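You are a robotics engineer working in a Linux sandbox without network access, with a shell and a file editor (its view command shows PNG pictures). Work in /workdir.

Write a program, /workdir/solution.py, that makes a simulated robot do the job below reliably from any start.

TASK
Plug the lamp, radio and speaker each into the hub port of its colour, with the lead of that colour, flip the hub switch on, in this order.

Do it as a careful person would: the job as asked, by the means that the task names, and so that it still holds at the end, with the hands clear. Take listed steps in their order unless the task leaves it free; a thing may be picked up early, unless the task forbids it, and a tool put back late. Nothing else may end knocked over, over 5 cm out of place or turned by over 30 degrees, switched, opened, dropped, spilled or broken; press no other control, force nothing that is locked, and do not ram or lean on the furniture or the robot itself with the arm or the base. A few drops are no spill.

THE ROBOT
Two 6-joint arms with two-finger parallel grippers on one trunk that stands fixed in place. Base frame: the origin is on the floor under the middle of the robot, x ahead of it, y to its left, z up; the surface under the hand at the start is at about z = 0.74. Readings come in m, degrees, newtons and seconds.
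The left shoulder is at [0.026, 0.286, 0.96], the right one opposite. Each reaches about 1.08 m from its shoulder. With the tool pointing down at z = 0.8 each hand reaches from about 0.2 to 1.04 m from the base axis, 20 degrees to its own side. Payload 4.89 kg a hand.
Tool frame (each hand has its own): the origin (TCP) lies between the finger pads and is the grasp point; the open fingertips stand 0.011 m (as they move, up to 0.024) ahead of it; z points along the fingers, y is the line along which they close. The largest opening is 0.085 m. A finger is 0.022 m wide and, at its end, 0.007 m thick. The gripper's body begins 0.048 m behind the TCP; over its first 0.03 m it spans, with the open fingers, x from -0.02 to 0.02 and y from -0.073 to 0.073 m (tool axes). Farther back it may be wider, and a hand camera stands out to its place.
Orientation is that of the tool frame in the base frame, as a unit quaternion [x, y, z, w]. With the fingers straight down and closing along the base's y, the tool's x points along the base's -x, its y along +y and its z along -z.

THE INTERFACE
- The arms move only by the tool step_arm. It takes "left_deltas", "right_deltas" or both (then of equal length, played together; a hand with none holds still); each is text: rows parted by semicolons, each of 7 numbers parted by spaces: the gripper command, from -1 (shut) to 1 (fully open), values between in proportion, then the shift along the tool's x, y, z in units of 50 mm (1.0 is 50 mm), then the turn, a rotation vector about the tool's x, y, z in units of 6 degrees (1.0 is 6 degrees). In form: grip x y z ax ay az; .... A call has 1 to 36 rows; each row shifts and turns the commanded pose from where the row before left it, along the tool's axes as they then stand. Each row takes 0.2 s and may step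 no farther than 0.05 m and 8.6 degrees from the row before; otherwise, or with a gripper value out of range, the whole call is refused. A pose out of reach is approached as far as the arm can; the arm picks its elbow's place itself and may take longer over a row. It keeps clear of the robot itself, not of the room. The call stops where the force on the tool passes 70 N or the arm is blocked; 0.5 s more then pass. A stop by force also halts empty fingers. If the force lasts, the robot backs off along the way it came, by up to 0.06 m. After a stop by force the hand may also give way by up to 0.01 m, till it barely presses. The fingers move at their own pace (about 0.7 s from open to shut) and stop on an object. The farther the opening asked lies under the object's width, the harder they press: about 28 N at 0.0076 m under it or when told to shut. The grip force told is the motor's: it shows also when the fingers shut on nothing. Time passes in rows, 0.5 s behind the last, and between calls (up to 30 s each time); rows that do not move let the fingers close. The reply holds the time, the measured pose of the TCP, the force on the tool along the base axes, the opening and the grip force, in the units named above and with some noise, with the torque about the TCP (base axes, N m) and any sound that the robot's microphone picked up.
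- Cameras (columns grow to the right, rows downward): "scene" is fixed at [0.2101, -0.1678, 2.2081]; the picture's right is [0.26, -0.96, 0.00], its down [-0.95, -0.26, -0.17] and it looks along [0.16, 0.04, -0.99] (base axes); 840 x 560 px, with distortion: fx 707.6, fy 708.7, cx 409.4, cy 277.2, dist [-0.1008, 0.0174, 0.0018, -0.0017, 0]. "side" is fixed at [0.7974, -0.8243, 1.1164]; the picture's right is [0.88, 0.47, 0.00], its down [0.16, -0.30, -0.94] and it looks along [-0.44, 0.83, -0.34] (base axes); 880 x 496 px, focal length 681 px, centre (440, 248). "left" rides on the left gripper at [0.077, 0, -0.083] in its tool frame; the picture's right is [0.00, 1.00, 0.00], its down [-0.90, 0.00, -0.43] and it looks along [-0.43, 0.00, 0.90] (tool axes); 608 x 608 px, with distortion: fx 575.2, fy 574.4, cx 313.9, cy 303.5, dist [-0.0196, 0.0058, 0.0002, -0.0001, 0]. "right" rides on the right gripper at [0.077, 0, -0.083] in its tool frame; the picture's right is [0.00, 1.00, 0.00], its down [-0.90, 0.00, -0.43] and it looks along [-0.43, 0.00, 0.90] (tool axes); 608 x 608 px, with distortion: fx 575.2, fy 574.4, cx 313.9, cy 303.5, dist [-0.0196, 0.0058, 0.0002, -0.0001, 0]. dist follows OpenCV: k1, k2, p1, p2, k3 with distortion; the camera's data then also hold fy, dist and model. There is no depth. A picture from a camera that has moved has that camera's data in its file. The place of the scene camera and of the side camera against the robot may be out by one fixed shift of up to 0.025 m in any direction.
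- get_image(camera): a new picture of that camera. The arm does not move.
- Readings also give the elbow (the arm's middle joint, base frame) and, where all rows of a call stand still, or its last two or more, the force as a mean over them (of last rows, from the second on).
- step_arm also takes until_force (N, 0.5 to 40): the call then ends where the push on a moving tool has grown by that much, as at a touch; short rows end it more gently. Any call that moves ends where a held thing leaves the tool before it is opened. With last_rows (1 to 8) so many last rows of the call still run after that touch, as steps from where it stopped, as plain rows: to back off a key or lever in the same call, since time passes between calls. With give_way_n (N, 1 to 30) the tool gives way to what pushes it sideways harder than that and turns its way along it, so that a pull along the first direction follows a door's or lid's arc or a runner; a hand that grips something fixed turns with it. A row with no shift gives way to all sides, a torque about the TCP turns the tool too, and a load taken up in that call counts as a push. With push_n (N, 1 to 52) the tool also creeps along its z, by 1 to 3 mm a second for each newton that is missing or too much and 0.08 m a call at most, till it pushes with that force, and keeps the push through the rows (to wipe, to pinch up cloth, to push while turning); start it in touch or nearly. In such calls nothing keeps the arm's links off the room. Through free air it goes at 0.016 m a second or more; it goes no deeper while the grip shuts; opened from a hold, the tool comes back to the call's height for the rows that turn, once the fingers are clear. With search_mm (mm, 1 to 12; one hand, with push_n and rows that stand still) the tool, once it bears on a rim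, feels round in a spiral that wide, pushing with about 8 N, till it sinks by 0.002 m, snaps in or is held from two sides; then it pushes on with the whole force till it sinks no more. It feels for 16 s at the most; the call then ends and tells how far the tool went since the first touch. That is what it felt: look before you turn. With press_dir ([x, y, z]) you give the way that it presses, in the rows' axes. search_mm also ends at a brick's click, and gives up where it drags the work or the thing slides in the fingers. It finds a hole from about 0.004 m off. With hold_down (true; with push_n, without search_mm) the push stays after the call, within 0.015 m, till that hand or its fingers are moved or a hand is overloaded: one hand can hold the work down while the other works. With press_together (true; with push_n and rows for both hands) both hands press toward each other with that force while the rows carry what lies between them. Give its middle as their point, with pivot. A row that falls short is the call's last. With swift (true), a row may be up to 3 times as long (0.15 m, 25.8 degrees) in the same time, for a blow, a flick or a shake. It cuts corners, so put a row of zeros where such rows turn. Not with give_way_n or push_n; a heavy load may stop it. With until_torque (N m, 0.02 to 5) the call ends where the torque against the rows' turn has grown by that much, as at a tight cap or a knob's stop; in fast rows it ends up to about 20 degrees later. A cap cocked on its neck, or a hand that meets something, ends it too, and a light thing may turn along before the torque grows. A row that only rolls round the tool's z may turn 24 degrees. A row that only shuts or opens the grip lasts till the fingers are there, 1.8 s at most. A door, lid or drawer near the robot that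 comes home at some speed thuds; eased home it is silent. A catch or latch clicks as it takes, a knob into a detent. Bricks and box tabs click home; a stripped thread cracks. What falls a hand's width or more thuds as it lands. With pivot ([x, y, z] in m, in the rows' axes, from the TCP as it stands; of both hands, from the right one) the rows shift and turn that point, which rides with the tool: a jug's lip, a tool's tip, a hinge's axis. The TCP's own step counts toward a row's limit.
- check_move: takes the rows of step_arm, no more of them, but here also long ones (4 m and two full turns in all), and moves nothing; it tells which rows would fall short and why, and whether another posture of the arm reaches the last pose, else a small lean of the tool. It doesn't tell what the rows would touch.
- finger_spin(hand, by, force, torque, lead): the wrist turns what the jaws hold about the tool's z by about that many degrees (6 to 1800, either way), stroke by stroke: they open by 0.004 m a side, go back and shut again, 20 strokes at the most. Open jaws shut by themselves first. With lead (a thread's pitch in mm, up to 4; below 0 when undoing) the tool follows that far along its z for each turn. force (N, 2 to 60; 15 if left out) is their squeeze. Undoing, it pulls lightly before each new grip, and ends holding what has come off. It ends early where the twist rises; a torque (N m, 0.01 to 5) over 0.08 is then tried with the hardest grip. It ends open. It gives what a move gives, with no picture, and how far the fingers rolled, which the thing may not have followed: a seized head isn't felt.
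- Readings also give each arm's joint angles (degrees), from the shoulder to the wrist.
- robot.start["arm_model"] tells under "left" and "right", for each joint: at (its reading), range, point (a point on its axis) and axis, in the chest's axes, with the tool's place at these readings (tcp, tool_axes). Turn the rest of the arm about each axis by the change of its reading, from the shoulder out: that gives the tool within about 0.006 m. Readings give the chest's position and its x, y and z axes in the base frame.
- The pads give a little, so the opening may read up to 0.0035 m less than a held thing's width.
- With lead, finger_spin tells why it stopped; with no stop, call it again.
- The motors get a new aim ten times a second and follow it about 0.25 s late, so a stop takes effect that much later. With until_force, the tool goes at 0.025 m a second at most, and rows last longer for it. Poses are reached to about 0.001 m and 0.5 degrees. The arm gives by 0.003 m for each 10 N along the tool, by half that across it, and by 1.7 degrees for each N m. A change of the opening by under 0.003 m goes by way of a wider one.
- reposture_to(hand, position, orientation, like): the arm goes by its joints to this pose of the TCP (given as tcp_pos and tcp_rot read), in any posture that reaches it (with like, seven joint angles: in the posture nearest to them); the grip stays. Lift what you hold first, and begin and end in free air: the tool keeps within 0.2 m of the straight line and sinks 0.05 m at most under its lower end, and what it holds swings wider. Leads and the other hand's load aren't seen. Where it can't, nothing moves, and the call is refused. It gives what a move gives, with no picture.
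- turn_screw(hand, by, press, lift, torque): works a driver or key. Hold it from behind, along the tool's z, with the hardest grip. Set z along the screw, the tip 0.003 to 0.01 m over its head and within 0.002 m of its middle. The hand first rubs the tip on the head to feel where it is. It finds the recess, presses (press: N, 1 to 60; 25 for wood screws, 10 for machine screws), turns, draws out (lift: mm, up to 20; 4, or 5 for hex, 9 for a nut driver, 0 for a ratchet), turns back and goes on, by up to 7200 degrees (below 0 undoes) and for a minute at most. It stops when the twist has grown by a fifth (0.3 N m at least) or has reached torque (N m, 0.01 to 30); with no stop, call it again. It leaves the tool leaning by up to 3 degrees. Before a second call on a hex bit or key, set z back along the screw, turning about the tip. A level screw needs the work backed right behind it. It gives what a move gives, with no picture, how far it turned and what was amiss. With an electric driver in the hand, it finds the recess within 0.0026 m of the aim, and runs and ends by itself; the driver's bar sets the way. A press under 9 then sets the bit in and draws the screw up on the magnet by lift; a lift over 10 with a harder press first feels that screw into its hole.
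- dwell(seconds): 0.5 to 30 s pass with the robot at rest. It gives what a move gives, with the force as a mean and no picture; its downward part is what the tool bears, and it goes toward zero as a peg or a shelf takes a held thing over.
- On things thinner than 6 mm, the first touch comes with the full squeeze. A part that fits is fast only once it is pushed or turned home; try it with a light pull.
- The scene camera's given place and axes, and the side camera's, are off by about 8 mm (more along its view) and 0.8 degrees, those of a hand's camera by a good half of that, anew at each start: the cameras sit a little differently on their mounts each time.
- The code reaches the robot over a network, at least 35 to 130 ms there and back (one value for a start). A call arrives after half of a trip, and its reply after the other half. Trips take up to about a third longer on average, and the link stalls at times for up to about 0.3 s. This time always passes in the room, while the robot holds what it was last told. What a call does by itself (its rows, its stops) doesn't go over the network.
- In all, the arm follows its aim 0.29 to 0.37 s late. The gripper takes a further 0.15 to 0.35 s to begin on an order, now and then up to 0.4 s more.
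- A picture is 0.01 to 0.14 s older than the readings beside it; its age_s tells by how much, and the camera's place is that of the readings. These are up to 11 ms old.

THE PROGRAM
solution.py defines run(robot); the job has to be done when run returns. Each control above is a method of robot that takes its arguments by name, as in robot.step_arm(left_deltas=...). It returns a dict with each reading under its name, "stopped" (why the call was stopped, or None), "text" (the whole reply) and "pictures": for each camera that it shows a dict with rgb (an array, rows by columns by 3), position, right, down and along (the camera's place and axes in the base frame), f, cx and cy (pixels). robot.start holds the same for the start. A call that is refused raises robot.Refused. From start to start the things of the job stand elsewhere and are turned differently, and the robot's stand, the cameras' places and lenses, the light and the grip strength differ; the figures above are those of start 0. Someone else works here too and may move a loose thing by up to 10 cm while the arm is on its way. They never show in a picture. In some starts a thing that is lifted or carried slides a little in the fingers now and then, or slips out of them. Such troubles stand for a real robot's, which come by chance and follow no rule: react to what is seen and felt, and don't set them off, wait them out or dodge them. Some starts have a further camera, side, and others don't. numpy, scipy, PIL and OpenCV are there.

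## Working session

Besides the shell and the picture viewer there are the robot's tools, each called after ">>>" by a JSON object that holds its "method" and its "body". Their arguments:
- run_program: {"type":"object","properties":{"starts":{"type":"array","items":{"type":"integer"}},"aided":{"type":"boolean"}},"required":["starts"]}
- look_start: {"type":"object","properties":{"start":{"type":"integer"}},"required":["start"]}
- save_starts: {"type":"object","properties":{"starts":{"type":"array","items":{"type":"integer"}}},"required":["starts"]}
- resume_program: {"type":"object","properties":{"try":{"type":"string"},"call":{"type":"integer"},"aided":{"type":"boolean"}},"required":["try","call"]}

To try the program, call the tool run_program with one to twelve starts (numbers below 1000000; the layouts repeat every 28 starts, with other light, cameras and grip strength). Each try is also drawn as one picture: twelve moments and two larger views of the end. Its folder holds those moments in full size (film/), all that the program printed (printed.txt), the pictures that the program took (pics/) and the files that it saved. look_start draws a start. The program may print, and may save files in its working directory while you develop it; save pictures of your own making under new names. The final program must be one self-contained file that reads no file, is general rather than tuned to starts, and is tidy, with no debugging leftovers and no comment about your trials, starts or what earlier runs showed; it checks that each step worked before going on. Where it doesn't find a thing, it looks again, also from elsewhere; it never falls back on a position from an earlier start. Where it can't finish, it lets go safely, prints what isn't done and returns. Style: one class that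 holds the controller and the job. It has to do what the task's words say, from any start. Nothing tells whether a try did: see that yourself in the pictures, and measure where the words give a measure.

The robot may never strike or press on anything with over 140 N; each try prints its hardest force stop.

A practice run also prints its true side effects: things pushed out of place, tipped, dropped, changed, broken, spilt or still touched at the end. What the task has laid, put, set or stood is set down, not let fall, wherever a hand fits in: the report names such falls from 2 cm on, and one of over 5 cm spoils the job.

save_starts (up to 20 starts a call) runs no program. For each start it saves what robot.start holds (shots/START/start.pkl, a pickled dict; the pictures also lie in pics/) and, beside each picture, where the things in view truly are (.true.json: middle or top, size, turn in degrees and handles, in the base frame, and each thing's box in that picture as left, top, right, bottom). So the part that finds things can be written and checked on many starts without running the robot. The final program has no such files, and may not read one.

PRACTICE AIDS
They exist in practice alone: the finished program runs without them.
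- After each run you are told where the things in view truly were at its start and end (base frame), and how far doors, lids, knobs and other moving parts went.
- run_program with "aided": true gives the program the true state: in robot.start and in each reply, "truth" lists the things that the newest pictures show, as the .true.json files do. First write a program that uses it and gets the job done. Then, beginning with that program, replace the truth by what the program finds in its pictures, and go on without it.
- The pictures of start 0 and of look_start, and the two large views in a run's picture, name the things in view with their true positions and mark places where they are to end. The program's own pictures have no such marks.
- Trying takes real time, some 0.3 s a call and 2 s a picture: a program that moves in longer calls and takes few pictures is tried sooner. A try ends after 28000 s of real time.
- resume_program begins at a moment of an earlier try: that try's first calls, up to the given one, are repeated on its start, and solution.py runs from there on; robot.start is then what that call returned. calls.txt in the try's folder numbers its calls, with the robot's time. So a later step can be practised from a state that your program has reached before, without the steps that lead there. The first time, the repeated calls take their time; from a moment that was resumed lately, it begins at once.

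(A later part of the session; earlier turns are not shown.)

```bash
cd /workdir && sed -n 1,480p src/p6_job.py
```

```text
# ---------------------------------------------------------------- the job

class Job:
    """The robot's controller and the steps of the job. A step that fails raises RuntimeError."""

    def __init__(self, robot):
        self.robot, self.now = robot, robot.start
        chest = np.array(self.now["chest position"]), self.now["chest axes"]
        self.arms = {hand: arm_from_model(self.now["arm_model"][hand], *chest) for hand in HANDS}
        self.mounts = {hand: inverse(self.tool(hand)) @ make_view(self.now["pictures"][hand]).pose for hand in HANDS}
        self.opening = dict.fromkeys(HANDS, MAX_OPENING)
        self.table = 0.74
        self.hub = None
        self.devices = {}
        self.strayed = set(DEVICES)
        self.seated = {}
        self.held = {}
        self.overturned = set()
        self.scenes = {}
        self.current = set()
        self.switched = False

    # ------------------------------------------------------------ readings and room

    def tool(self, hand):
        return motion(self.now[hand + "_tcp_pos"], Rotation.from_quat(self.now[hand + "_tcp_rot"]).as_rotvec())

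    def joints(self, hand):
        return np.radians(self.now[hand + "_joint angles"])[self.arms[hand].keep]

    def width(self, hand):
        return self.now[hand + "_gripper_width"]

    def holding(self, hand):
        return hand in self.held and self.width(hand) > max(0.5 * self.held[hand].width, 0.0007)

    def reaches(self, hand, *poses):
        return all(solve_arm(self.arms[hand], pose) is not None for pose in poses)

    def stretched(self, hand, pose):
        """A pose high over the table, with the hand leaning outward if the arm is too short for it otherwise."""
        across = unit(np.cross(pose[:3, 3] - self.arms[hand].point[0], UP))
        poses = [frame(pose[:3, 3], *(turn(across, lean) @ pose[:3, [2, 0]]).T) for lean in np.radians((0, 12, 24, 36))]
        return next((leaning for leaning in poses if self.reaches(hand, leaning)), pose)

    def socket(self, colour, kind):
        """The frame of the socket that this plug belongs in."""
        return self.hub @ motion((0, PORTS[colour], 0)) if kind == "A" else self.devices[colour]

    def solids(self):
        """What stands on the table, as upright boxes (pose, low, high)."""
        if self.hub is None:
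            return []
        boxes = [(self.hub, low, high) for low, high in HUB_BOXES]
        for pose in self.devices.values():
            boxes.append((pose, (*np.negative(DEVICE_HALF), self.table - pose[2, 3]), (*DEVICE_HALF, 0.0)))
        for colour, kind in self.seated:
            boxes.append((self.socket(colour, kind), (-0.005, -0.008, 0.0), (0.005, 0.008, 0.03)))
        return boxes

    def lift_needed(self, points, beside, above):
        """How far these points have to rise to keep these margins from the table and what stands on it."""
        lift = self.table + above - points[:, 2].min()
        for pose, low, high in self.solids():
            local = place(inverse(pose), points)
            over = np.all((local[:, :2] > np.array(low[:2]) - beside) & (local[:, :2] < np.array(high[:2]) + beside), 1)
            if over.any():
                lift = max(lift, high[2] + above - local[over, 2].min())
        return lift

    def surface(self, view, pixel):
        """The point on the table, the hub or a device that a pixel shows."""
        hits = [on_level(view, [pixel], self.table)[0]]
        for pose, low, high in self.solids():
            hit = on_level(view, [pixel], pose[2, 3] + high[2])[0]
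            local = place(inverse(pose), hit)[:2]
            if np.all((local > low[:2]) & (local < high[:2])):
                hits.append(hit)
        return max(hits, key=lambda hit: hit[2])

    def bulk(self, hand):
        """Points of the hand and of the plug in it, in the tool frame."""
        points = [hand_points(self.width(hand)), hand_points(self.opening[hand])]
        if hand in self.held:
            points.append(place(self.held[hand].pose, plug_parts(self.held[hand].kind)[2][0]))
        return np.vstack(points)

    # ------------------------------------------------------------ moving

    def play(self, ways, **options):
        """Lead the hands through their poses; tell why that stopped early, if it did."""
        count = max(len(way) for way in ways.values())
        ways = {hand: [self.tool(hand)] + way + way[-1:] * (count - len(way)) for hand, way in ways.items()}
        for first in range(0, count, 36):
            rows = {hand + "_deltas": ";".join(row_text(way[i], way[i + 1], self.opening[hand])
                                               for i in range(first, min(first + 36, count)))
                    for hand, way in ways.items()}
            try:
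                self.now = self.robot.step_arm(**rows, **options)
            except self.robot.Refused as refusal:
                raise RuntimeError(f"a move was refused: {refusal}") from refusal
            if self.now["stopped"]:
                return self.now["stopped"]
        return None

    def way(self, hand, stops, pace=0.048):
        """Poses through the stops: straight for the TCP, and turning the way the joints allow."""
        arm, joints, fine = self.arms[hand], self.joints(hand), [self.tool(hand)]
        poses = []
        for stop in stops:
            start, goal = fine[-1], solve_arm(arm, stop, 0)
            swing, fine = rotvec_of(inverse(start) @ stop), []
            for part in np.linspace(0, 1, 25):
                by_joints = goal is not None and 0 < part < 1 and np.abs(goal - joints).max() > 1.0
                pose = forward(arm, joints + (goal - joints) * part) if by_joints else start @ motion(rotvec=swing * part)
                pose[:3, 3] = start[:3, 3] + (stop - start)[:3, 3] * part
                fine.append(pose)
            rows = np.cumsum([0] + [max(np.divide(apart(a, b), (pace, 8.3))) + 1e-6 for a, b in zip(fine, fine[1:])])
            at = np.linspace(0, rows[-1], int(rows[-1]) + 2)[1:]
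            turns = Slerp(rows, Rotation.from_matrix([pose[:3, :3] for pose in fine]))(at).as_rotvec()
            shifts = interp1d(rows, [pose[:3, 3] for pose in fine], axis=0)(at)
            poses += [motion(shift, rotvec) for shift, rotvec in zip(shifts, turns)]
            joints = joints if goal is None else goal
        return poses

    def move(self, hand, *stops, pace=0.048):
        self.follow({hand: self.way(hand, stops, pace)})

    def follow(self, ways):
        """Play these ways to their end; a stop for a lost plug is passed over if that is still in the fingers."""
        for _ in range(4):
            stopped = self.play(ways)
            if not stopped:
                return
            if not self.false_alarm(stopped):
                break
            passed = {hand: np.argmin([np.dot(apart(self.tool(hand), pose), (1, 0.003)) for pose in way])
                      for hand, way in ways.items()}
            ways = {hand: self.way(hand, way[passed[hand]:]) for hand, way in ways.items()}
        raise RuntimeError(f"a move was stopped: {stopped}")

    def false_alarm(self, stopped):
        return "left the tool" in (stopped or "") and all(self.holding(hand) for hand in self.held)

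    def travel(self, **goals):
        """Take the hands to their goals over the top of whatever is between."""
        ways = {}
        for hand, goal in goals.items():
            start, carrying = self.tool(hand), hand in self.held
            if np.all(np.less(apart(start, goal), (0.003, 2))):
                continue
            bulk, margin = self.bulk(hand), 0.015 if carrying else 0.045
            lifts = [(self.lift_needed(place(pose, bulk), margin, margin), pose[2, 3]) for pose in [start] + self.way(hand, [goal])]
            top = max([0] + [height + lift for lift, height in lifts if lift > 0])
            stops = [raised(pose, top - pose[2, 3]) for pose in (start, goal) if top > pose[2, 3] + 0.002]
            ways[hand] = self.way(hand, stops + [goal], 0.035 if carrying else 0.048)
        if ways:
            self.follow({hand: way + way[-1:] for hand, way in ways.items()})

    def settle(self, hand, goal, within=0.0005):
        """Go to a pose nearby and correct what the arm misses it by."""
        for _ in range(4):
            distance, turned = apart(self.tool(hand), goal)
            if distance < within and turned < 0.6:
                return
            self.move(hand, goal, pace=0.025)

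    def feel(self, hand, goal, force):
        """Go slowly toward a pose; tell whether something was met on the way."""
        return bool(self.play({hand: self.way(hand, [goal], 0.005)}, until_force=force))

    def grip(self, hand, opening):
        self.opening[hand] = opening
        if self.play({hand: [self.tool(hand)] * 2}):
            self.play({hand: [self.tool(hand)] * 2})

    def parked(self, hand):
        return pointing_down(PARKED[hand], 180)

    def bring(self, hand, goal):
        """Take one hand to work, with the other out of its way."""
        other = OTHER[hand]
        self.opening[other] = MAX_OPENING
        if np.linalg.norm((self.tool(other) - goal)[:2, 3]) < 0.25:
            self.travel(**{other: self.parked(other)})
        self.travel(**{hand: goal, other: self.parked(other)})

    # ------------------------------------------------------------ looking

    def look(self, hand, at=None):
        """A picture from a hand's camera, with the pixels marked where a hand may hide the point `at`."""
        view = make_view(self.robot.get_image(camera=hand)["pictures"][hand], self.tool(hand) @ self.mounts[hand])
        parts = []
        for owner in HANDS:
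            shapes = hand_parts(round(self.width(owner) * 1000))
            parts += [place(self.tool(owner), shape) for shape in (shapes[:-len(HAND_BOXES)] if owner == hand else shapes)]
        depth = np.inf if at is None else place(inverse(view.pose), at)[2] + 0.004
        view.blind = grown(outline_mask(view, parts, depth), 3)
        return view

    def viewpoint(self, hand, target, distance, sides, leans):
        """The first tool pose in reach and in the clear from which the camera faces the target, or None."""
        for side, lean in product(sides, leans):
            pose = pointing_down(np.zeros(3), side, lean)
            pose = shifted(pose, target - place(pose @ self.mounts[hand], (0, 0, distance)))
            if self.reaches(hand, pose) and self.lift_needed(place(pose, hand_points(MAX_OPENING)), 0.02, 0.02) <= 0:
                return pose
        return None

    def look_at(self, hands, target, distance, sides, leans):
        """A picture of the target by the first of these hands that gets there, or None."""
        for hand in hands:
            pose = self.viewpoint(hand, target, distance, sides, leans)
            if pose is not None:
                self.opening[hand] = MAX_OPENING
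                self.bring(hand, pose)
                return self.look(hand)
        return None

    def look_down(self, spot, distance=0.46):
        """A picture of the table round a spot from high above, or None."""
        return self.look_at(self.hands_for(spot), np.array([*spot[:2], self.table]), distance, [180], (20, 10, 0, -10))

    def overviews(self, spots):
        """Overviews of these spots in the hub's frame; each is kept until something has been handled."""
        for spot in spots:
            if spot not in self.current:
                view = self.look_down(place(self.hub, (*spot, 0)))
                if view is None:
                    continue
                self.scenes.pop(spot, None)
                self.scenes[spot] = view
                self.current.add(spot)
                self.note_devices(view)
            yield self.scenes[spot]

    def search(self, near):
        """Overviews of the whole table, beginning with the nearest to this spot."""
        return self.overviews(sorted(OVERVIEWS, key=lambda spot: np.hypot(*np.subtract(spot, near))))

    def note_devices(self, view):
        """Take down where the devices in view stand; tell which of them were seen."""
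        hub, seen = self.hub_mask(view), set()
        for colour in DEVICES:
            sockets = [] if (colour, "C") in self.seated else find_sockets(view, colour, self.table, hub)
            if len(sockets) == 1:
                self.devices[colour] = sockets[0]
                seen.add(colour)
        self.strayed -= seen
        return seen

    def find_hub(self):
        for picture in self.now["pictures"].values():
            hub = find_hub(make_view(picture), self.table + HUB_HEIGHT)[0]
            if hub is not None:
                return hub
        for x, y in product((0.68, 0.82, 0.5), (0.08, -0.15, 0.3)):
            view = self.look_down((x, y))
            hub = None if view is None else find_hub(view, self.table + HUB_HEIGHT)[0]
            if hub is not None:
                return hub
        raise RuntimeError("the hub was not found")

    def calibrate(self):
        """Find the hub, and from its ports, seen from all round, how the cameras sit on the hands."""
        hub, sightings = self.find_hub(), []
        aslant = (10, 0, -10, 20, 30)
        for hand in HANDS:
            for sides, leans in (([180], (20, 10, 0, -10)), ([100, 120], aslant), ([180], (-25,)), ([260, 240], aslant)):
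                view = self.look_at([hand], hub[:3, 3], 0.21, sides, leans)
                pose, pixels = (None, None) if view is None else find_hub(view, self.table + HUB_HEIGHT)
                if pose is not None:
                    hub = pose
                    sightings.append((hand, view, pixels))
            if sum(sighting[0] == hand for sighting in sightings) < 3:
                raise RuntimeError("the hub's ports were not seen from enough sides")
        hub, offsets, miss = fit_cameras(sightings, hub)
        if miss > 1.2:
            raise RuntimeError("the pictures of the hub disagree")
        self.hub, self.table = hub, hub[2, 3] - HUB_HEIGHT
        self.mounts = {hand: self.mounts[hand] @ offsets[hand] for hand in HANDS}

    def hub_mask(self, view):
        return outline_mask(view, [place(self.hub, box_corners(*box)) for box in HUB_BOXES])

    def port_mask(self, view):
        rim = rim_points(PATCH[0] + 0.002, PATCH[1] + 0.002)[0]
        rim = box_corners(rim.min(0), rim.max(0))
        return outline_mask(view, [place(self.socket(colour, "A"), rim) for colour in PORTS])

    def fixed_colour(self, view, colour):
        """The pixels in which this colour belongs to the hub, a device or a plug that is home."""
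        solids = [place(self.socket(*key), box_corners((-0.007, -0.011, 0), (0.007, 0.011, 0.028)))
                  for key in self.seated if key[0] == colour]
        if colour in self.devices:
            pose = self.devices[colour]
            solids.append(place(pose, box_corners((-0.032, -0.031, self.table - pose[2, 3]), (0.032, 0.031, 0))))
        return grown(self.port_mask(view) | outline_mask(view, solids), 3)

    def lead_pixels(self, view, colour):
        return view.masks[colour] & ~self.fixed_colour(view, colour) & ~view.blind

    def plug_in_view(self, view, colour, kind):
        """The best match for this plug, lying on the table or on the hub, or None."""
        top = outline_mask(view, [place(self.hub, box_corners(HUB_BOXES[0][0][:2] + (0,), HUB_BOXES[0][1]))])
        fits = []
        for level, elsewhere in ((self.table, top), (self.hub[2, 3], ~grown(top, 0.012 * level_scale(view, self.table)))):
            for fit in find_plugs(view, colour, level, self.fixed_colour(view, colour) | elsewhere):
                fit.level = level
                fits.append(fit)
        fits = [fit for fit in fits if fit.kind == kind and fit.match > 0.7]
        return max(fits, key=lambda fit: fit.match - 0.05 * (fit.level > self.table), default=None)

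    def find_plug(self, colour, kind):
        """Search the table for a plug: where it is, its fit and the picture. A hidden one is told by its cable."""
        doubtful, cable = [], []
        for count, view in enumerate(self.search(OVERVIEWS[kind == "C"])):
            fit = self.plug_in_view(view, colour, kind)
            if fit is not None and fit.match > 0.88 and fit.level == self.table:
                return body_middle(kind, fit.pose), fit, view
            spots = [point for point, _ in self.cable_in_view(view, colour)]
            cable += [(point, view) for point in spots]
            if fit is not None and sum(np.linalg.norm(point - fit.pose[:3, 3]) < 0.055 for point in spots) >= 3:
                doubtful.append((body_middle(kind, fit.pose), fit, view))
            if doubtful and count:
                break
        if doubtful:
            return max(doubtful, key=lambda found: found[1].match)
        if not cable:
            raise RuntimeError("the lead was not found")
        other = self.other_end(colour, kind)
        last, view = max(cable, key=lambda found: np.linalg.norm(found[0] - other))
        return last + 0.02 * unit((last - other) * [1, 1, 0]), None, view

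    def cable_in_view(self, view, colour):
        """Points along the cable of this colour, each with the cable's direction."""
        found, scale = [], level_scale(view, self.table)
        for pixel, along in cable_spots(self.lead_pixels(view, colour), scale):
            point, ahead = on_level(view, [pixel, pixel + 5 * along], self.surface(view, pixel)[2] + CABLE_RADIUS)
            if -0.38 < place(inverse(self.hub), point)[1] < 0.25:
                found.append((point, unit(ahead - point)))
        return found

    def course(self, colour):
        """Points along a cable, in the hub's frame."""
        points = [point for view in self.overviews(OVERVIEWS[:2]) for point, _ in self.cable_in_view(view, colour)]
        return place(inverse(self.hub), np.reshape(points, (-1, 3)))

    def lies_free(self, colour):
        """Whether a lead keeps clear of the other two."""
        others = np.vstack([self.course(name) for name in PORTS if name != colour])
        return np.all(cdist(self.course(colour)[:, :2], others[:, :2]) > 0.012)

    def covered_length(self, view, colour, end):
        """How much of a lead, taken by this end, would be drawn from under another one that cuts it in the picture."""
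        others = grown(np.any([self.lead_pixels(view, name) for name in PORTS if name != colour], axis=0), 3)
        pieces = [on_level(view, np.argwhere(piece)[:, ::-1], self.table)
                  for piece in blobs(self.lead_pixels(view, colour), 15) if np.any(piece & others)]
        if len(pieces) < 2:
            return 0.0
        return max(LEAD_LENGTH - min((np.linalg.norm(piece - end, axis=1) for piece in pieces), key=np.min).max(), 0.1)

    def lies_back(self, colour):
        """Whether a lead lies as far from the hub as its lane."""
        return np.mean(self.course(colour)[:, 0] > LANES[colour] + 0.04) < 0.05

    def loose_ends(self, colour):
        return [kind for kind in PLUGS if (colour, kind) not in self.seated]

    def other_end(self, colour, kind):
        """Where a lead's other end is plugged in, or else the side of the table toward which it is drawn."""
        fast = [self.socket(*key)[:3, 3] for key in self.seated if key[0] == colour]
        return fast[0] if fast else place(self.hub, (-0.12, -0.35 if kind == "A" else 0.25, 0))

    def find_device(self, colour):
        if colour in self.strayed:
            for _ in self.search((0.05, 3 * PORTS[colour])):
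                if colour not in self.strayed:
                    return
            raise RuntimeError(f"the {DEVICES[colour].name}'s socket was not found")

    def look_at_held(self, holder, hands):
        held = self.held[holder]
        return [self.look(hand, body_middle(held.kind, self.tool(holder) @ held.pose)) for hand in hands]

    def measure_held(self, hand):
        """Check with both cameras how the plug sits in the fingers."""
        held, tool, views = self.held[hand], self.tool(hand), self.look_at_held(hand, HANDS)
        plug = fit_held(views, held.colour, held.kind, tool @ held.pose, tool[:3, 1])
        if max(plug_match(view, held.colour, held.kind, plug) for view in views) < 0.7:
            raise RuntimeError("the plug is not seen in the fingers")
        held.pose = between_pads(inverse(tool) @ plug)
        held.seen = self.held_pixel(hand, views[HANDS.index(hand)])

    def held_pixel(self, hand, view):
        """Where the plug's body shows in the picture of the hand that holds it."""
        held, tool = self.held[hand], self.tool(hand)
        key_on_plug(view, held.colour, held.kind, tool @ held.pose)
        plug = fit_plug([view], held.colour, held.kind, tool @ held.pose, tool[:3, 1], (0.3, 0.6, 4, 0.5, 0.5, 0.5))
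        return project(view, body_middle(held.kind, plug))

    # ------------------------------------------------------------ picking a plug up

    def front_grip(self, kind, plug):
        """The tool pose and the width at which a hand pinches the front of a lying plug from above.

        That is its shell, unless it is on edge: so thin a shell would be squeezed out of the pads.
        """
        toward = bearing(plug[:3, 2])
        on_edge = not is_across(plug, heading(toward + 90))
        width = PLUGS[kind].body[0] if on_edge else PLUGS[kind].shell[1]
        origin = plug[:3, 3] + heading(toward) * (0.0065 if on_edge else 0.012)
        origin[2] = place(plug, (0, 0, 0.004))[2] - 0.0045 + fingertip(width)
        return pointing_down(origin, toward), width

    def on_ground(self, grip, width):
        """This grip with its fingertips just clear of what is under them; None if that lifts it too far."""
        points = np.vstack([hand_points(width), hand_points(width + 0.009)])
        lift = self.lift_needed(place(grip, points), 0.0015, 0.0006)
        return raised(grip, max(lift, 0)) if lift < 0.0035 else None

    def clutter(self, view, grip, opening, own):
        """The area of coloured things, other than the pixels `own`, on which the fingers would come down."""
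        half, tips = opening / 2 + 0.007, fingertip(opening)
        ground = outline_mask(view, [place(grip, box_corners((-0.0115, -half, tips - 0.003), (0.0115, half, tips)))])
        return np.sum(ground & coloured(view) & ~own & ~self.port_mask(view)) / pixels_per_metre(view, grip[:3, 3]) ** 2

    def own_pixels(self, view, colour, plug):
        near = outline_mask(view, [place(plug, box_corners((-0.007, -0.011, -0.035), (0.007, 0.011, 0.012)))])
        return near & grown(view.masks[colour], 4)

    def clear_grip(self, view, colour, kind, plug):
        """The front grip and its width, if the fingers have room there; else None."""
        grip, width = self.front_grip(kind, plug)
        grip = self.on_ground(grip, width)
        if grip is None or abs(plug[2, 2]) > 0.4 or \
                self.clutter(view, grip, width + 0.009, self.own_pixels(view, colour, plug)) > 5e-6:
            return None
        return grip, width

    def pinch(self, hand, grip, opening, least, most):
        """Come down on something and shut the fingers on it; its width has to turn out within these limits."""
        self.current.clear()
        self.grip(hand, opening)
        self.settle(hand, raised(grip, 0.009), 0.0007)
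        self.feel(hand, grip, 4)
        if self.tool(hand)[2, 3] > grip[2, 3] + 0.002:
            raise RuntimeError("the fingers met something on the way down")
        self.grip(hand, 0.0)
        if not least < self.width(hand) < most:
            raise RuntimeError("the fingers did not shut on it")

    def pick(self, hand, colour, kind, lying, above):
        """Pick a plug up by its front, which leaves its body free for the other hand."""
        self.opening[hand] = 0.05
        self.bring(hand, raised(self.front_grip(kind, lying.pose)[0], 0.035))
        near = self.look(hand)
        key_on_plug(near, colour, kind, lying.pose)
        plug = fit_lying([above, near], colour, kind, lying.pose, lying.level)
        if plug_match(near, colour, kind, plug) < 0.8:
            raise RuntimeError("the plug has moved")
        grip, width = self.front_grip(kind, plug)
        grip = self.on_ground(grip, width)
        if grip is None:
            raise RuntimeError("there is no room for the fingers")
        self.pinch(hand, grip, width + 0.009, width - 0.002, width + 0.0025)
        self.held[hand] = SimpleNamespace(colour=colour, kind=kind, side=0, lean=0, trail=0.0, width=width,
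                                          pose=between_pads(inverse(self.tool(hand)) @ plug))

    # ------------------------------------------------------------ laying a plug in a better place

    def room_round(self, spots, colour):
        """How far these spots on the table are from anything but the lead of this colour."""
        room = np.full(len(spots), 0.015)
        for view in self.scenes.values():
            foreign = opened(coloured(view) & ~grown(view.masks[colour], 3), 1)
            distance = cv2.distanceTransform((~foreign).astype(np.uint8), cv2.DIST_L2, 3)
            pixels = project(view, spots)
            seen = sample(grown(view.blind, 20), pixels, 1.0) < 0.5
            room[seen] = sample(distance, pixels)[seen] / level_scale(view, self.table)
```

```bash
cd /workdir && sed -n 480,960p src/p6_job.py
```

```text
            room[seen] = sample(distance, pixels)[seen] / level_scale(view, self.table)
        for pose, low, high in self.solids():
            local = place(inverse(pose), spots)[:, :2]
            room = np.minimum(room, np.linalg.norm(local - np.clip(local, low[:2], high[:2]), axis=1) - 0.015)
        return room

    def laying_pose(self, held, spot, toward):
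        """The tool pose that lays the held end of a lead on this spot, pointing this way; None if that is taken."""
        end = pointing_down(np.zeros(3), toward + held.side, held.lean)
        end = shifted(end, spot - heading(toward) * (held.trail + 0.006) - (end @ held.pose)[:3, 3])
        points = np.vstack([hand_points(0.012), hand_points(0.03), place(held.pose, plug_parts(held.kind)[2][0])])
        lift = self.lift_needed(place(end, points), 0.01, 0.001)
        return raised(end, lift) if lift < 0.015 else None

    def is_handy(self, colour, kind, spot, toward):
        """Whether a plug that is laid here can be picked up and plugged in, even if it lands a little off."""
        plug = lying_plug(kind, spot, toward, self.table)
        return all(self.pickers(colour, kind, shifted(plug, (0.025, y, 0))) for y in (-0.025, 0.025))

    def ways_to_spots(self, held, start):
        """Ways, with their costs, to lay down a plug whose lead is fast at its other end."""
        far_end = self.other_end(held.colour, held.kind)
        spots = place(self.hub, [(x, y, -HUB_HEIGHT) for x, y in
                                 product(np.arange(-0.27, -0.06, 0.015), np.arange(-0.3, 0.15, 0.015))])
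        length = np.linalg.norm((spots - far_end)[:, :2], axis=1)
        cost = 0.1 * np.linalg.norm(spots - start[:3, 3], axis=1) + 0.25 * (0.29 - length) + (length > 0.29)
        cost -= np.minimum(self.room_round(spots, held.colour), 0.04)
        height = self.table + 0.075 + min(held.trail, 0.08)
        for best, twist in product(np.argsort(cost)[:120], (0, 35, -35, 70, -70)):
            toward = bearing(spots[best] - far_end) + twist
            end = self.laying_pose(held, spots[best], toward)
            if end is not None and self.is_handy(held.colour, held.kind, spots[best], toward):
                touch = shifted(end, heading(toward) * (held.trail + 0.015) + UP * (min(held.trail, 0.1) + 0.015))
                way = [raised(pose, max(height - pose[2, 3], 0.01)) for pose in (start, touch)]
                yield cost[best] - cost.min(), way + [touch, end]

    def ways_along_lanes(self, held, start):
        """Ways, with their costs, to lift a loose lead until it hangs free and lay it along a lane, tail first."""
        along = bearing(self.hub[:3, 1])
        toward, tail = along + 180 * (held.kind == "C"), LEAD_LENGTH - held.trail
        offsets = np.array(list(product(np.arange(-0.275, -0.09, 0.015), (0, -0.03, -0.06))))
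        lanes = place(self.hub, [[(x, y + shift, -HUB_HEIGHT) for y in np.linspace(*LANE_ENDS.values(), 40)]
                                 for x, shift in offsets])
        room = np.minimum(self.room_round(lanes.reshape(-1, 3), held.colour), 0.035).reshape(len(lanes), -1)
        cost = 0.2 * np.abs(offsets - (LANES[held.colour], 0)).sum(1) - room.min(1) - room.mean(1) + (room.min(1) < 0)
        for best in np.argsort(cost):
            end = self.laying_pose(held, lanes[best, 0 if held.kind == "A" else -1], toward)
            if end is not None and self.is_handy(held.colour, "A", lanes[best, 0], along):
                arc = [shifted(end, (UP * up - heading(toward) * back) * tail) for back, up in LAYING_ARC]
                touch = shifted(end, heading(toward) * max(held.trail - 0.05, 0) + UP * (held.trail + 0.02))
                for part in (0, 0.3, 0.6):
                    lifted = shifted(start, (arc[0] - start)[:3, 3] * (part, part, 1))
                    yield cost[best] - cost.min(), [lifted, *arc, touch, end]

    def laying_way(self, hand, held, start):
        """The cost and the poses of a way that lays what is held where it has room and can be picked up again."""
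        loose = len(self.loose_ends(held.colour)) == 2
        for cost, way in self.ways_along_lanes(held, start) if loose else self.ways_to_spots(held, start):
            way = [self.stretched(hand, pose) if pose[2, 3] > self.table + 0.17 else pose for pose in way]
            if self.reaches(hand, *way) and min(abs(pose[1, 3] - PARKED[OTHER[hand]][1]) for pose in way[1:]) > 0.22:
                return cost, way
        return np.inf, None

    def set_down(self, hand):
        way = self.laying_way(hand, self.held[hand], self.tool(hand))[1]
        if way is None:
            raise RuntimeError("there is no place to lay the lead")
        lifted, over, *down, end = way
        self.move(hand, raised(self.tool(hand), 0.01), lifted, pace=0.03)
        self.travel(**{hand: over})
        self.move(hand, *down, raised(end, 0.005), pace=0.02)
        self.feel(hand, end, 3)
        self.let_go(hand)

    def let_go(self, hand):
        self.grip(hand, min(self.width(hand) + 0.012, MAX_OPENING))
        self.held.pop(hand, None)
        self.move(hand, raised(self.tool(hand), 0.05), pace=0.015)

    def holds(self, colour):
        """Ways to take hold of a lead near a loose end, by the plug's body or by the cable, the best first."""
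        found = []
        for kind in self.loose_ends(colour):
            near, lying, view = self.find_plug(colour, kind)
            offers, own = [], grown(view.masks[colour], 3)
            if lying is not None and lying.match > 0.85:
                toward = bearing(lying.pose[:3, 2])
                offers.append((0.0, near, toward, PLUGS[kind].body[is_across(lying.pose, heading(toward + 90))]))
                own |= outline_mask(view, [place(lying.pose, box_corners((-0.002, -0.005, -0.03), (0.002, 0.005, 0.01)))])
            for point, way in self.cable_in_view(view, colour):
                trail = np.linalg.norm(point - near)
                if 0.026 < trail < 0.18:
                    offers.append((trail, point, bearing(way * np.sign(way @ (near - point))), 2 * CABLE_RADIUS))
            burden = 0.5 * self.covered_length(view, colour, near) + 0.02 * (kind == "C")
            for trail, point, toward, width in offers:
                grip = self.on_ground(pointing_down(point + UP * (fingertip(width) - 0.004), toward), width + 0.002)
                if grip is not None:
                    cost = burden + trail + 3000 * self.clutter(view, grip, width + 0.015, own)
                    found.append(SimpleNamespace(colour=colour, kind=kind, trail=trail, point=point, toward=toward,
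                                                 width=width, origin=grip[:3, 3], cost=cost, lean=0))
        return sorted(found, key=lambda hold: hold.cost)

    def centred(self, hand, held, grip):
        """From just above a grip, check that the lead is still there, and shift the grip onto its middle."""
        view = self.look(hand)
        points = level_grid(place(inverse(grip), held.point), 0.012, 0.0005)[16:-16]
        strength = sample(tint(view, held.colour) * ~hidden(view, held.colour), project(view, place(grip, points)))
        filled = strength > max(0.5 * np.percentile(strength, 95), 0.1)
        if filled.sum() * 0.0005 ** 2 < 0.004 * held.width:
            raise RuntimeError("the lead has moved")
        return grip @ motion((0, np.clip(np.median(points[filled][:, 1]), -0.003, 0.003), 0))

    def relay_plans(self, hold):
        """The ways in which either hand can take this hold and lay the lead down, as (cost, hand, grip, held)."""
        for (rank, hand), side in product(enumerate(self.hands_for(hold.point)), (0, 180)):
            grip = pointing_down(hold.origin, hold.toward + side)
            held = SimpleNamespace(**vars(hold), side=side, pose=inverse(grip) @ frame(hold.point, heading(hold.toward), UP))
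            cost, way = self.laying_way(hand, held, grip) if self.reaches(hand, grip, raised(grip, 0.1)) else (0, None)
            if way and abs(solve_arm(self.arms[hand], grip)[5] - solve_arm(self.arms[hand], way[-1])[5]) < 3.3:
                yield hold.cost + 3 * cost + 0.001 * rank, hand, grip, held

    def relay(self, colour):
        """Take hold of a lead near a loose end and lay it down in a better place."""
        plans = []
        for hold in self.holds(colour)[:12]:
            if all(plan[0] > hold.cost + 0.03 for plan in plans):
                plans += self.relay_plans(hold)
        if not plans:
            raise RuntimeError("the lead cannot be taken hold of")
        _, hand, grip, held = min(plans, key=lambda plan: plan[0])
        self.opening[hand] = 0.045
        self.bring(hand, raised(grip, 0.05))
        grip = self.centred(hand, held, grip)
        self.pinch(hand, grip, held.width + 0.011, 0.0008, held.width + (0.002 if held.trail else 0.01))
        held.width = self.width(hand)
        self.held[hand] = held
        self.set_down(hand)

    def hands_for(self, point):
        return list(HANDS if point[1] > 0 else HANDS[::-1])

    # ------------------------------------------------------------ from hand to hand

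    def body_grip(self, kind, plug, giver):
        """The tool pose and the width at which a hand takes a plug's body from behind, about square to the giver.

        The plug sits in the pads' lower corner, so that its cable bends away before it gets over their tops.
        """
        pitch = np.arctan2(plug[:3, 2] @ giver[:3, 2], plug[:3, 2] @ giver[:3, 0])
        way = turn(giver[:3, 1], pitch - np.clip(pitch, -0.35, 0.17)) @ plug[:3, 2]
        flat = is_across(plug, giver[:3, 1])
        width, side = PLUGS[kind].body[flat], np.cross(plug[:3, int(flat)], way)
        pose = frame(place(plug, (0, 0, -0.45 * PLUGS[kind].body[2])), way, side * np.sign(-side @ giver[:3, 2]))
        return pose @ motion((0.007, 0, -fingertip(width))), width

    def meeting_pose(self, giver):
        """Where the giver holds the plug out in front of the hub, its cable toward its port, for both hands to reach."""
        toward = 90 if giver == "left" else 270
        near = self.socket(self.held[giver].colour, "A")[:3, 3] + 0.13 * heading(toward)
        offers = [(np.hypot(x + 0.12, y) + abs(twist) / 400, x, y, twist) for x, y, twist in
                  product((-0.12, -0.16, -0.2), np.arange(-0.16, 0.17, 0.04), (0, 25, -25))]
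        for _, x, y, twist in sorted(offers):
            spot = np.array([self.hub[0, 3] + x, near[1] + y, self.table + 0.115])
            pose = pointing_down(spot, toward + twist, -45)
            taker = pointing_down(place(pose, (-0.043, 0, 0.014)), toward + twist, 45)
            if self.reaches(giver, pose, pose @ motion((0, 0, -0.09))) and \
                    self.reaches(OTHER[giver], taker, taker @ motion((0, 0, -0.05))):
                return pose
        raise RuntimeError("the hands cannot meet")

    def hand_over(self, giver):
        """Pass the plug to the other hand, which takes it so that it points out between the fingers."""
        taker, held = OTHER[giver], self.held[giver]
        meeting, back = self.meeting_pose(giver), motion((0.001, 0, -0.037))
        self.move(giver, raised(self.tool(giver), 0.05), pace=0.02)
        self.travel(**{giver: meeting})
        self.opening[taker] = 0.042
        self.travel(**{taker: self.body_grip(held.kind, meeting @ held.pose, meeting)[0] @ back})
        self.measure_held(giver)
        grip, width = self.body_grip(held.kind, self.tool(giver) @ held.pose, self.tool(giver))
        if grip[:3, 2] @ (self.tool(giver) @ held.pose)[:3, 2] < np.cos(np.radians(22)):
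            raise RuntimeError("the plug has turned in the fingers")
        self.opening[taker] = width + 0.014
        self.move(taker, grip @ motion((0, 0, -0.02)), grip @ motion((0, 0, -0.002)), pace=0.02)
        self.settle(taker, grip, 0.0007)
        self.grip(taker, 0.0)
        if not -0.003 < self.width(taker) - width < 0.002:
            self.grip(taker, 0.042)
            self.move(taker, grip @ back)
            raise RuntimeError("the second hand did not shut on the plug's body")
        held.pose = between_pads(inverse(self.tool(taker)) @ self.tool(giver) @ held.pose)
        held.lean, held.width = 45, width
        self.held = {taker: held}
        self.grip(giver, 0.045)
        self.move(giver, self.tool(giver) @ motion((0.005, 0, -0.035)))
        held.showing = {hand: self.tool(hand) for hand in HANDS}
        self.inspect(taker)

    def inspect(self, hand):
        """With the hands as they stood after the handover, check the plug and send the free hand away."""
        other = OTHER[hand]
        self.measure_held(hand)
        self.opening[other] = MAX_OPENING
        self.move(other, self.tool(other) @ motion((0, 0, -0.05)), self.parked(other))

    # ------------------------------------------------------------ plugging in

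    def over_socket(self, socket, kind, facing, in_hand, height):
        """The tool pose that holds a plug's tip this high over a socket, facing along or against its x."""
        origin = socket[:3, 3] + UP * (height + PLUGS[kind].shell[2])
        return frame(origin, -UP, socket[:3, 0] * facing) @ inverse(in_hand)

    def facings(self, hand, colour, kind, in_hand):
        """The ways round in which this hand gets the plug into its socket, the better first.

        The cable leaves the fingers on the side away from the camera; at a device, that should face the hub.
        """
        socket, found = self.socket(colour, kind), {}
        for facing in (1, -1) if colour in self.overturned else (-1, 1):
            poses = [self.over_socket(socket, kind, facing, in_hand, height) for height in (0.035, -0.012)]
            if self.reaches(hand, *poses, poses[0] @ motion((0.04, 0, -0.02))):
                found[facing] = poses[0][:3, 0] @ (self.socket(colour, "A") - socket)[:3, 3]
            elif kind == "A" and not found:
                return []
        return list(found) if kind == "A" else sorted(found, key=found.get)

    def pickers(self, colour, kind, plug):
        """The hands that get at a lying plug while the other one gets at its socket."""
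        grip = self.front_grip(kind, plug)[0]
        in_hand = inverse(self.body_grip(kind, plug, grip)[0]) @ plug
        return [hand for hand in (HANDS if plug[1, 2] > 0 else HANDS[::-1])
                if self.reaches(hand, grip, raised(grip, 0.08)) and self.facings(OTHER[hand], colour, kind, in_hand)]

    def sees_socket(self, view, colour):
        """Measure a device's socket anew, where it was or else anywhere in view."""
        socket = fit_socket(view, self.devices[colour])
        if socket is not None:
            self.devices[colour] = socket
        return socket is not None or colour in self.note_devices(view)

    def aim(self, hand, facing):
        """Hold the plug over its socket, clear that of cables and check that nothing has moved."""
        held = self.held[hand]
        colour, kind, sweeps = held.colour, held.kind, 0
        for _ in range(5):
            self.travel(**{hand: self.over_socket(self.socket(colour, kind), kind, facing, held.pose, 0.03)})
            view = self.look_at_held(hand, [hand])[0]
            seen = kind == "A" or self.sees_socket(view, colour)
            across = self.cable_across(view, self.socket(colour, kind))
            if np.linalg.norm(self.held_pixel(hand, view) - held.seen) > 9:
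                self.travel(**{hand: held.showing[hand]})
                self.opening[OTHER[hand]] = 0.045
                self.travel(**{OTHER[hand]: held.showing[OTHER[hand]] @ motion((0, 0, -0.01))})
                self.inspect(hand)
            elif across is not None and sweeps < 2:
                self.sweep(hand, facing, across)
                sweeps += 1
            else:
                return seen
        raise RuntimeError("the plug keeps sliding in the fingers")

    def cable_across(self, view, socket):
        """If a cable shows across this socket, the nearer way to push it off; else None."""
        middle, found = socket[:3, 3], []
        near = outline_mask(view, [place(socket, box_corners((-0.035, -0.035, 0), (0.035, 0.035, 0)))]) & ~view.blind
        for mask in view.masks.values():
            for pixel, along in cable_spots(mask & near, pixels_per_metre(view, middle)):
                point, ahead = on_level(view, [pixel, pixel + 5 * along], middle[2] + CABLE_RADIUS)
                across = unit(np.cross(ahead - point, UP))
                offset = (point - middle) @ across
                if abs(offset) < 0.003 + 0.003 * abs(across @ socket[:3, 1]):
                    found.append((np.linalg.norm(point - middle), across * np.sign(offset + 1e-9)))
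        distance, across = min(found, key=lambda spot: spot[0], default=(1.0, None))
        return across if distance < 0.02 else None

    def sweep(self, hand, facing, across):
        """Push a cable off the socket with the tip of the plug in the hand."""
        held = self.held[hand]
        low = self.over_socket(self.socket(held.colour, held.kind), held.kind, facing, held.pose, 0.0015)

        def farthest(way):
            poses = [shifted(low, way * by) for by in (0.016, 0.012, 0.008, 0.004)]
            return next((p for p in poses if self.lift_needed(place(p, self.bulk(hand)), 0.001, 0.0005) <= 0), low)

        self.move(hand, raised(farthest(-across), 0.012), farthest(-across), farthest(across), low, pace=0.006)

    def withdraw(self, hand):
        """Let go of a seated plug and leave sideways; a device that comes along by its cable is put back."""
        held, tool = self.held.pop(hand), self.tool(hand)
        for _ in range(3):
            self.grip(hand, self.width(hand) + 0.012)
            self.move(hand, tool @ motion((0.014, 0, 0.003)), tool @ motion((0.02, 0, -0.022)), pace=0.01)
            if held.kind == "A" or self.is_home(self.look(hand), held.colour, held.kind):
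                break
            self.move(hand, tool, tool @ motion((0, 0, 0.005)), pace=0.01)
        self.move(hand, self.tool(hand) @ motion((0.01, 0, -0.06)), pace=0.02)

    def is_home(self, view, colour, kind):
        """Whether a plug is seen standing where it was plugged in."""
        seat = self.seated[colour, kind]
        key_on_plug(view, colour, kind, seat)
        plug = fit_plug([view], colour, kind, seat, seat[:3, 1], (1.5, 1.5, 0.5, 3, 3, 3))
        body = outline_mask(view, [place(plug, plug_parts(kind)[0][0])]) & ~view.blind
        return apart(plug, seat)[0] < 0.004 and np.sum(view.masks[colour] & body) > 0.88 * np.sum(body)

    def push(self, hand):
        """Feel for the socket and push; tell whether the plug was heard to snap home."""
        for _ in range(4):
            stopped = self.play({hand: [self.tool(hand)] * 3}, push_n=20, search_mm=3,
                                press_dir=self.held[hand].pose[:3, 2].tolist())
            if "snap" in self.now["text"]:
                return True
            if not self.false_alarm(stopped):
                break
        return False

    def insert(self, hand):
        """Push the plug in the hand home, and try it the other way round if it does not go."""
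        held = self.held[hand]
        colour, kind = held.colour, held.kind
        for facing in self.facings(hand, colour, kind, held.pose):
            if not self.aim(hand, facing):
                continue
            socket = self.socket(colour, kind)
            self.settle(hand, self.over_socket(socket, kind, facing, held.pose, 0.003), 0.0006)
            if self.push(hand) and (self.tool(hand) @ held.pose - socket)[2, 3] < 0.004:
                self.seated[colour, kind] = frame(socket[:3, 3] + UP * 0.0005, -UP, socket[:3, 0])
                return self.withdraw(hand)
            self.move(hand, raised(self.tool(hand), 0.025), pace=0.01)
            if kind == "A":
                self.overturned ^= {colour}
        if kind == "C":
            self.strayed.add(colour)
        raise RuntimeError("the plug did not go in")

    def attempt(self, colour, kind):
        """One go at a plug: it ends in its socket, or in a place where it is easier to pick up."""
        if kind == "C":
            self.find_device(colour)
        near, lying, _ = self.find_plug(colour, kind)
        toward = 180 if lying is None else bearing(lying.pose[:3, 2])
        hands = [] if lying is None else self.pickers(colour, kind, lying.pose)
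        above = self.look_at(hands + self.hands_for(near), near, 0.2, [toward, toward + 180, 180], (22, 10, 0, -10))
        if above is None:
            raise RuntimeError("the plug is out of reach")
        seen = self.plug_in_view(above, colour, kind)
        if seen is None and lying is not None and lying.match > 0.88 and lying.level == self.table:
            raise RuntimeError("the plug is not where it was")
        plug = seen.pose if seen is not None and seen.match > 0.88 else None
        hands = [] if plug is None else self.pickers(colour, kind, plug)
        if not hands or not self.clear_grip(above, colour, kind, plug):
            return self.relay(colour)
        self.pick(hands[0], colour, kind, seen, above)
        self.hand_over(hands[0])
        self.insert(OTHER[hands[0]])

    def recover(self):
        """After a step has failed: lay down what is still held, and open the hands."""
        self.current.clear()
        for hand in sorted(HANDS, key=lambda hand: hand in self.held):
            try:
                if self.holding(hand):
                    self.set_down(hand)
            except RuntimeError as trouble:
                print(f"  while laying the plug down: {trouble}")
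            try:
                if self.opening[hand] < 0.035:
                    self.let_go(hand)
                self.opening[hand] = MAX_OPENING if self.tool(hand)[2, 3] > self.table + 0.12 else self.opening[hand]
                self.travel(**{hand: self.parked(hand)})
            except RuntimeError as trouble:
                print(f"  while clearing the {hand} hand: {trouble}")

    def try_to(self, name, step, *what):
        """Do a step and tell whether it went through; if not, make ready for the next try."""
        try:
            step(*what)
            return True
        except RuntimeError as trouble:
            print(f"{name}: {trouble}")
            self.recover()
            return False

    def sort_leads(self):
        """Part the loose leads, the top one first, and lay back those that are needed later.

        A lead that is plugged in while it runs under another would end looped through it.
        """
        tries = {colour: 0 for colour in PORTS if len(self.loose_ends(colour)) == 2}
        later = set(list(tries)[1:])
        while True:
            untidy = [colour for colour in reversed(tries) if tries[colour] < 3
                      and (not self.lies_free(colour) or colour in later and not self.lies_back(colour))]
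            if not untidy:
                return
            costs = [min((hold.cost for hold in self.holds(colour)), default=1) + 0.1 * tries[colour] + 0.02 * rank
                     for rank, colour in enumerate(untidy)]
            colour = untidy[np.argmin(costs)]
            tries[colour] += 1
            if self.try_to(f"{colour} lead", self.relay, colour):
                later.discard(colour)

    def connect(self, colour, kind):
        """Plug one end of a lead in; after two failures in a row, begin afresh by laying it down anew."""
        if kind == "A":
            self.try_to("leads", self.sort_leads)
        name, failures = f"{colour} USB-{kind} plug", 0
        for _ in range(9):
            if failures == 2:
                self.try_to(name, self.relay, colour)
            failures = 0 if self.try_to(name, self.attempt, colour, kind) else failures % 2 + 1
            if (colour, kind) in self.seated:
                return
        raise RuntimeError(f"the {name} could not be plugged in")

    # ------------------------------------------------------------ the switch and the whole job

    def switch_on(self):
        """Press the rocker's far end with shut fingers until it is seen to be on."""
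        rocker = place(self.hub, (0, SWITCH, 0))
        presses = [(hand, pointing_down(place(self.hub, (0.0125, SWITCH, 0.002 + fingertip(0))), side))
                   for side, hand in product((270, 90), self.hands_for(rocker))]
        presses = [(hand, press) for hand, press in presses if self.reaches(hand, press, raised(press, 0.1))
                   and self.lift_needed(place(raised(press, 0.008), hand_points(0)), 0.001, 0.001) <= 0]
        for (hand, press), force in zip(presses[:1] * 2 + presses, (3, 6, 10)):
            self.opening[hand] = 0.0
            self.bring(hand, raised(press, 0.06))
            self.settle(hand, raised(press, 0.014), 0.001)
            self.feel(hand, press, force)
            clicked = "click" in self.now["text"]
            self.move(hand, raised(press, 0.08), pace=0.02)
            view = self.look_at([hand, OTHER[hand]], rocker, 0.2, [270, 250, 90], (-10, 0, 10))
            seen = None if view is None else rocker_is_on(view, self.hub)
            self.switched = clicked if seen is None else seen
            if self.switched:
                return
        raise RuntimeError("the switch did not go on")

    def check_plugs(self):
        """Look over the hub and the devices, and strike off each plug whose socket is seen to be empty."""
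        for spot in ((0.04, 0.04, 0), (0.05, -0.17, 0)):
            view = self.look_down(place(self.hub, spot), 0.33)
            for colour, kind in list(self.seated) if view is not None else ():
                if kind == "A":
                    empty = slot_colour(view, self.socket(colour, kind)) < 0.6
                else:
                    empty = find_sockets(view, colour, self.table, self.hub_mask(view))
                if empty:
                    print(f"the {colour} USB-{kind} plug has come out")
                    del self.seated[colour, kind]
                    self.strayed.add(colour)

    def undone(self):
        return [key for key in product(PORTS, PLUGS) if key not in self.seated]

    def run(self):
        try:
            self.calibrate()
            for _ in range(3):
                for colour, kind in self.undone():
                    self.connect(colour, kind)
                self.check_plugs()
                if not self.undone():
                    self.switch_on()
                    break
        except RuntimeError as trouble:
            print(f"giving up: {trouble}")
        self.recover()
        for colour, kind in self.undone():
            print(f"not done: the {colour} lead is not plugged into the {'hub' if kind == 'A' else DEVICES[colour].name}")
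        if not self.switched:
            print("not done: the hub is not switched on")


def run(robot):
    Job(robot).run()
```

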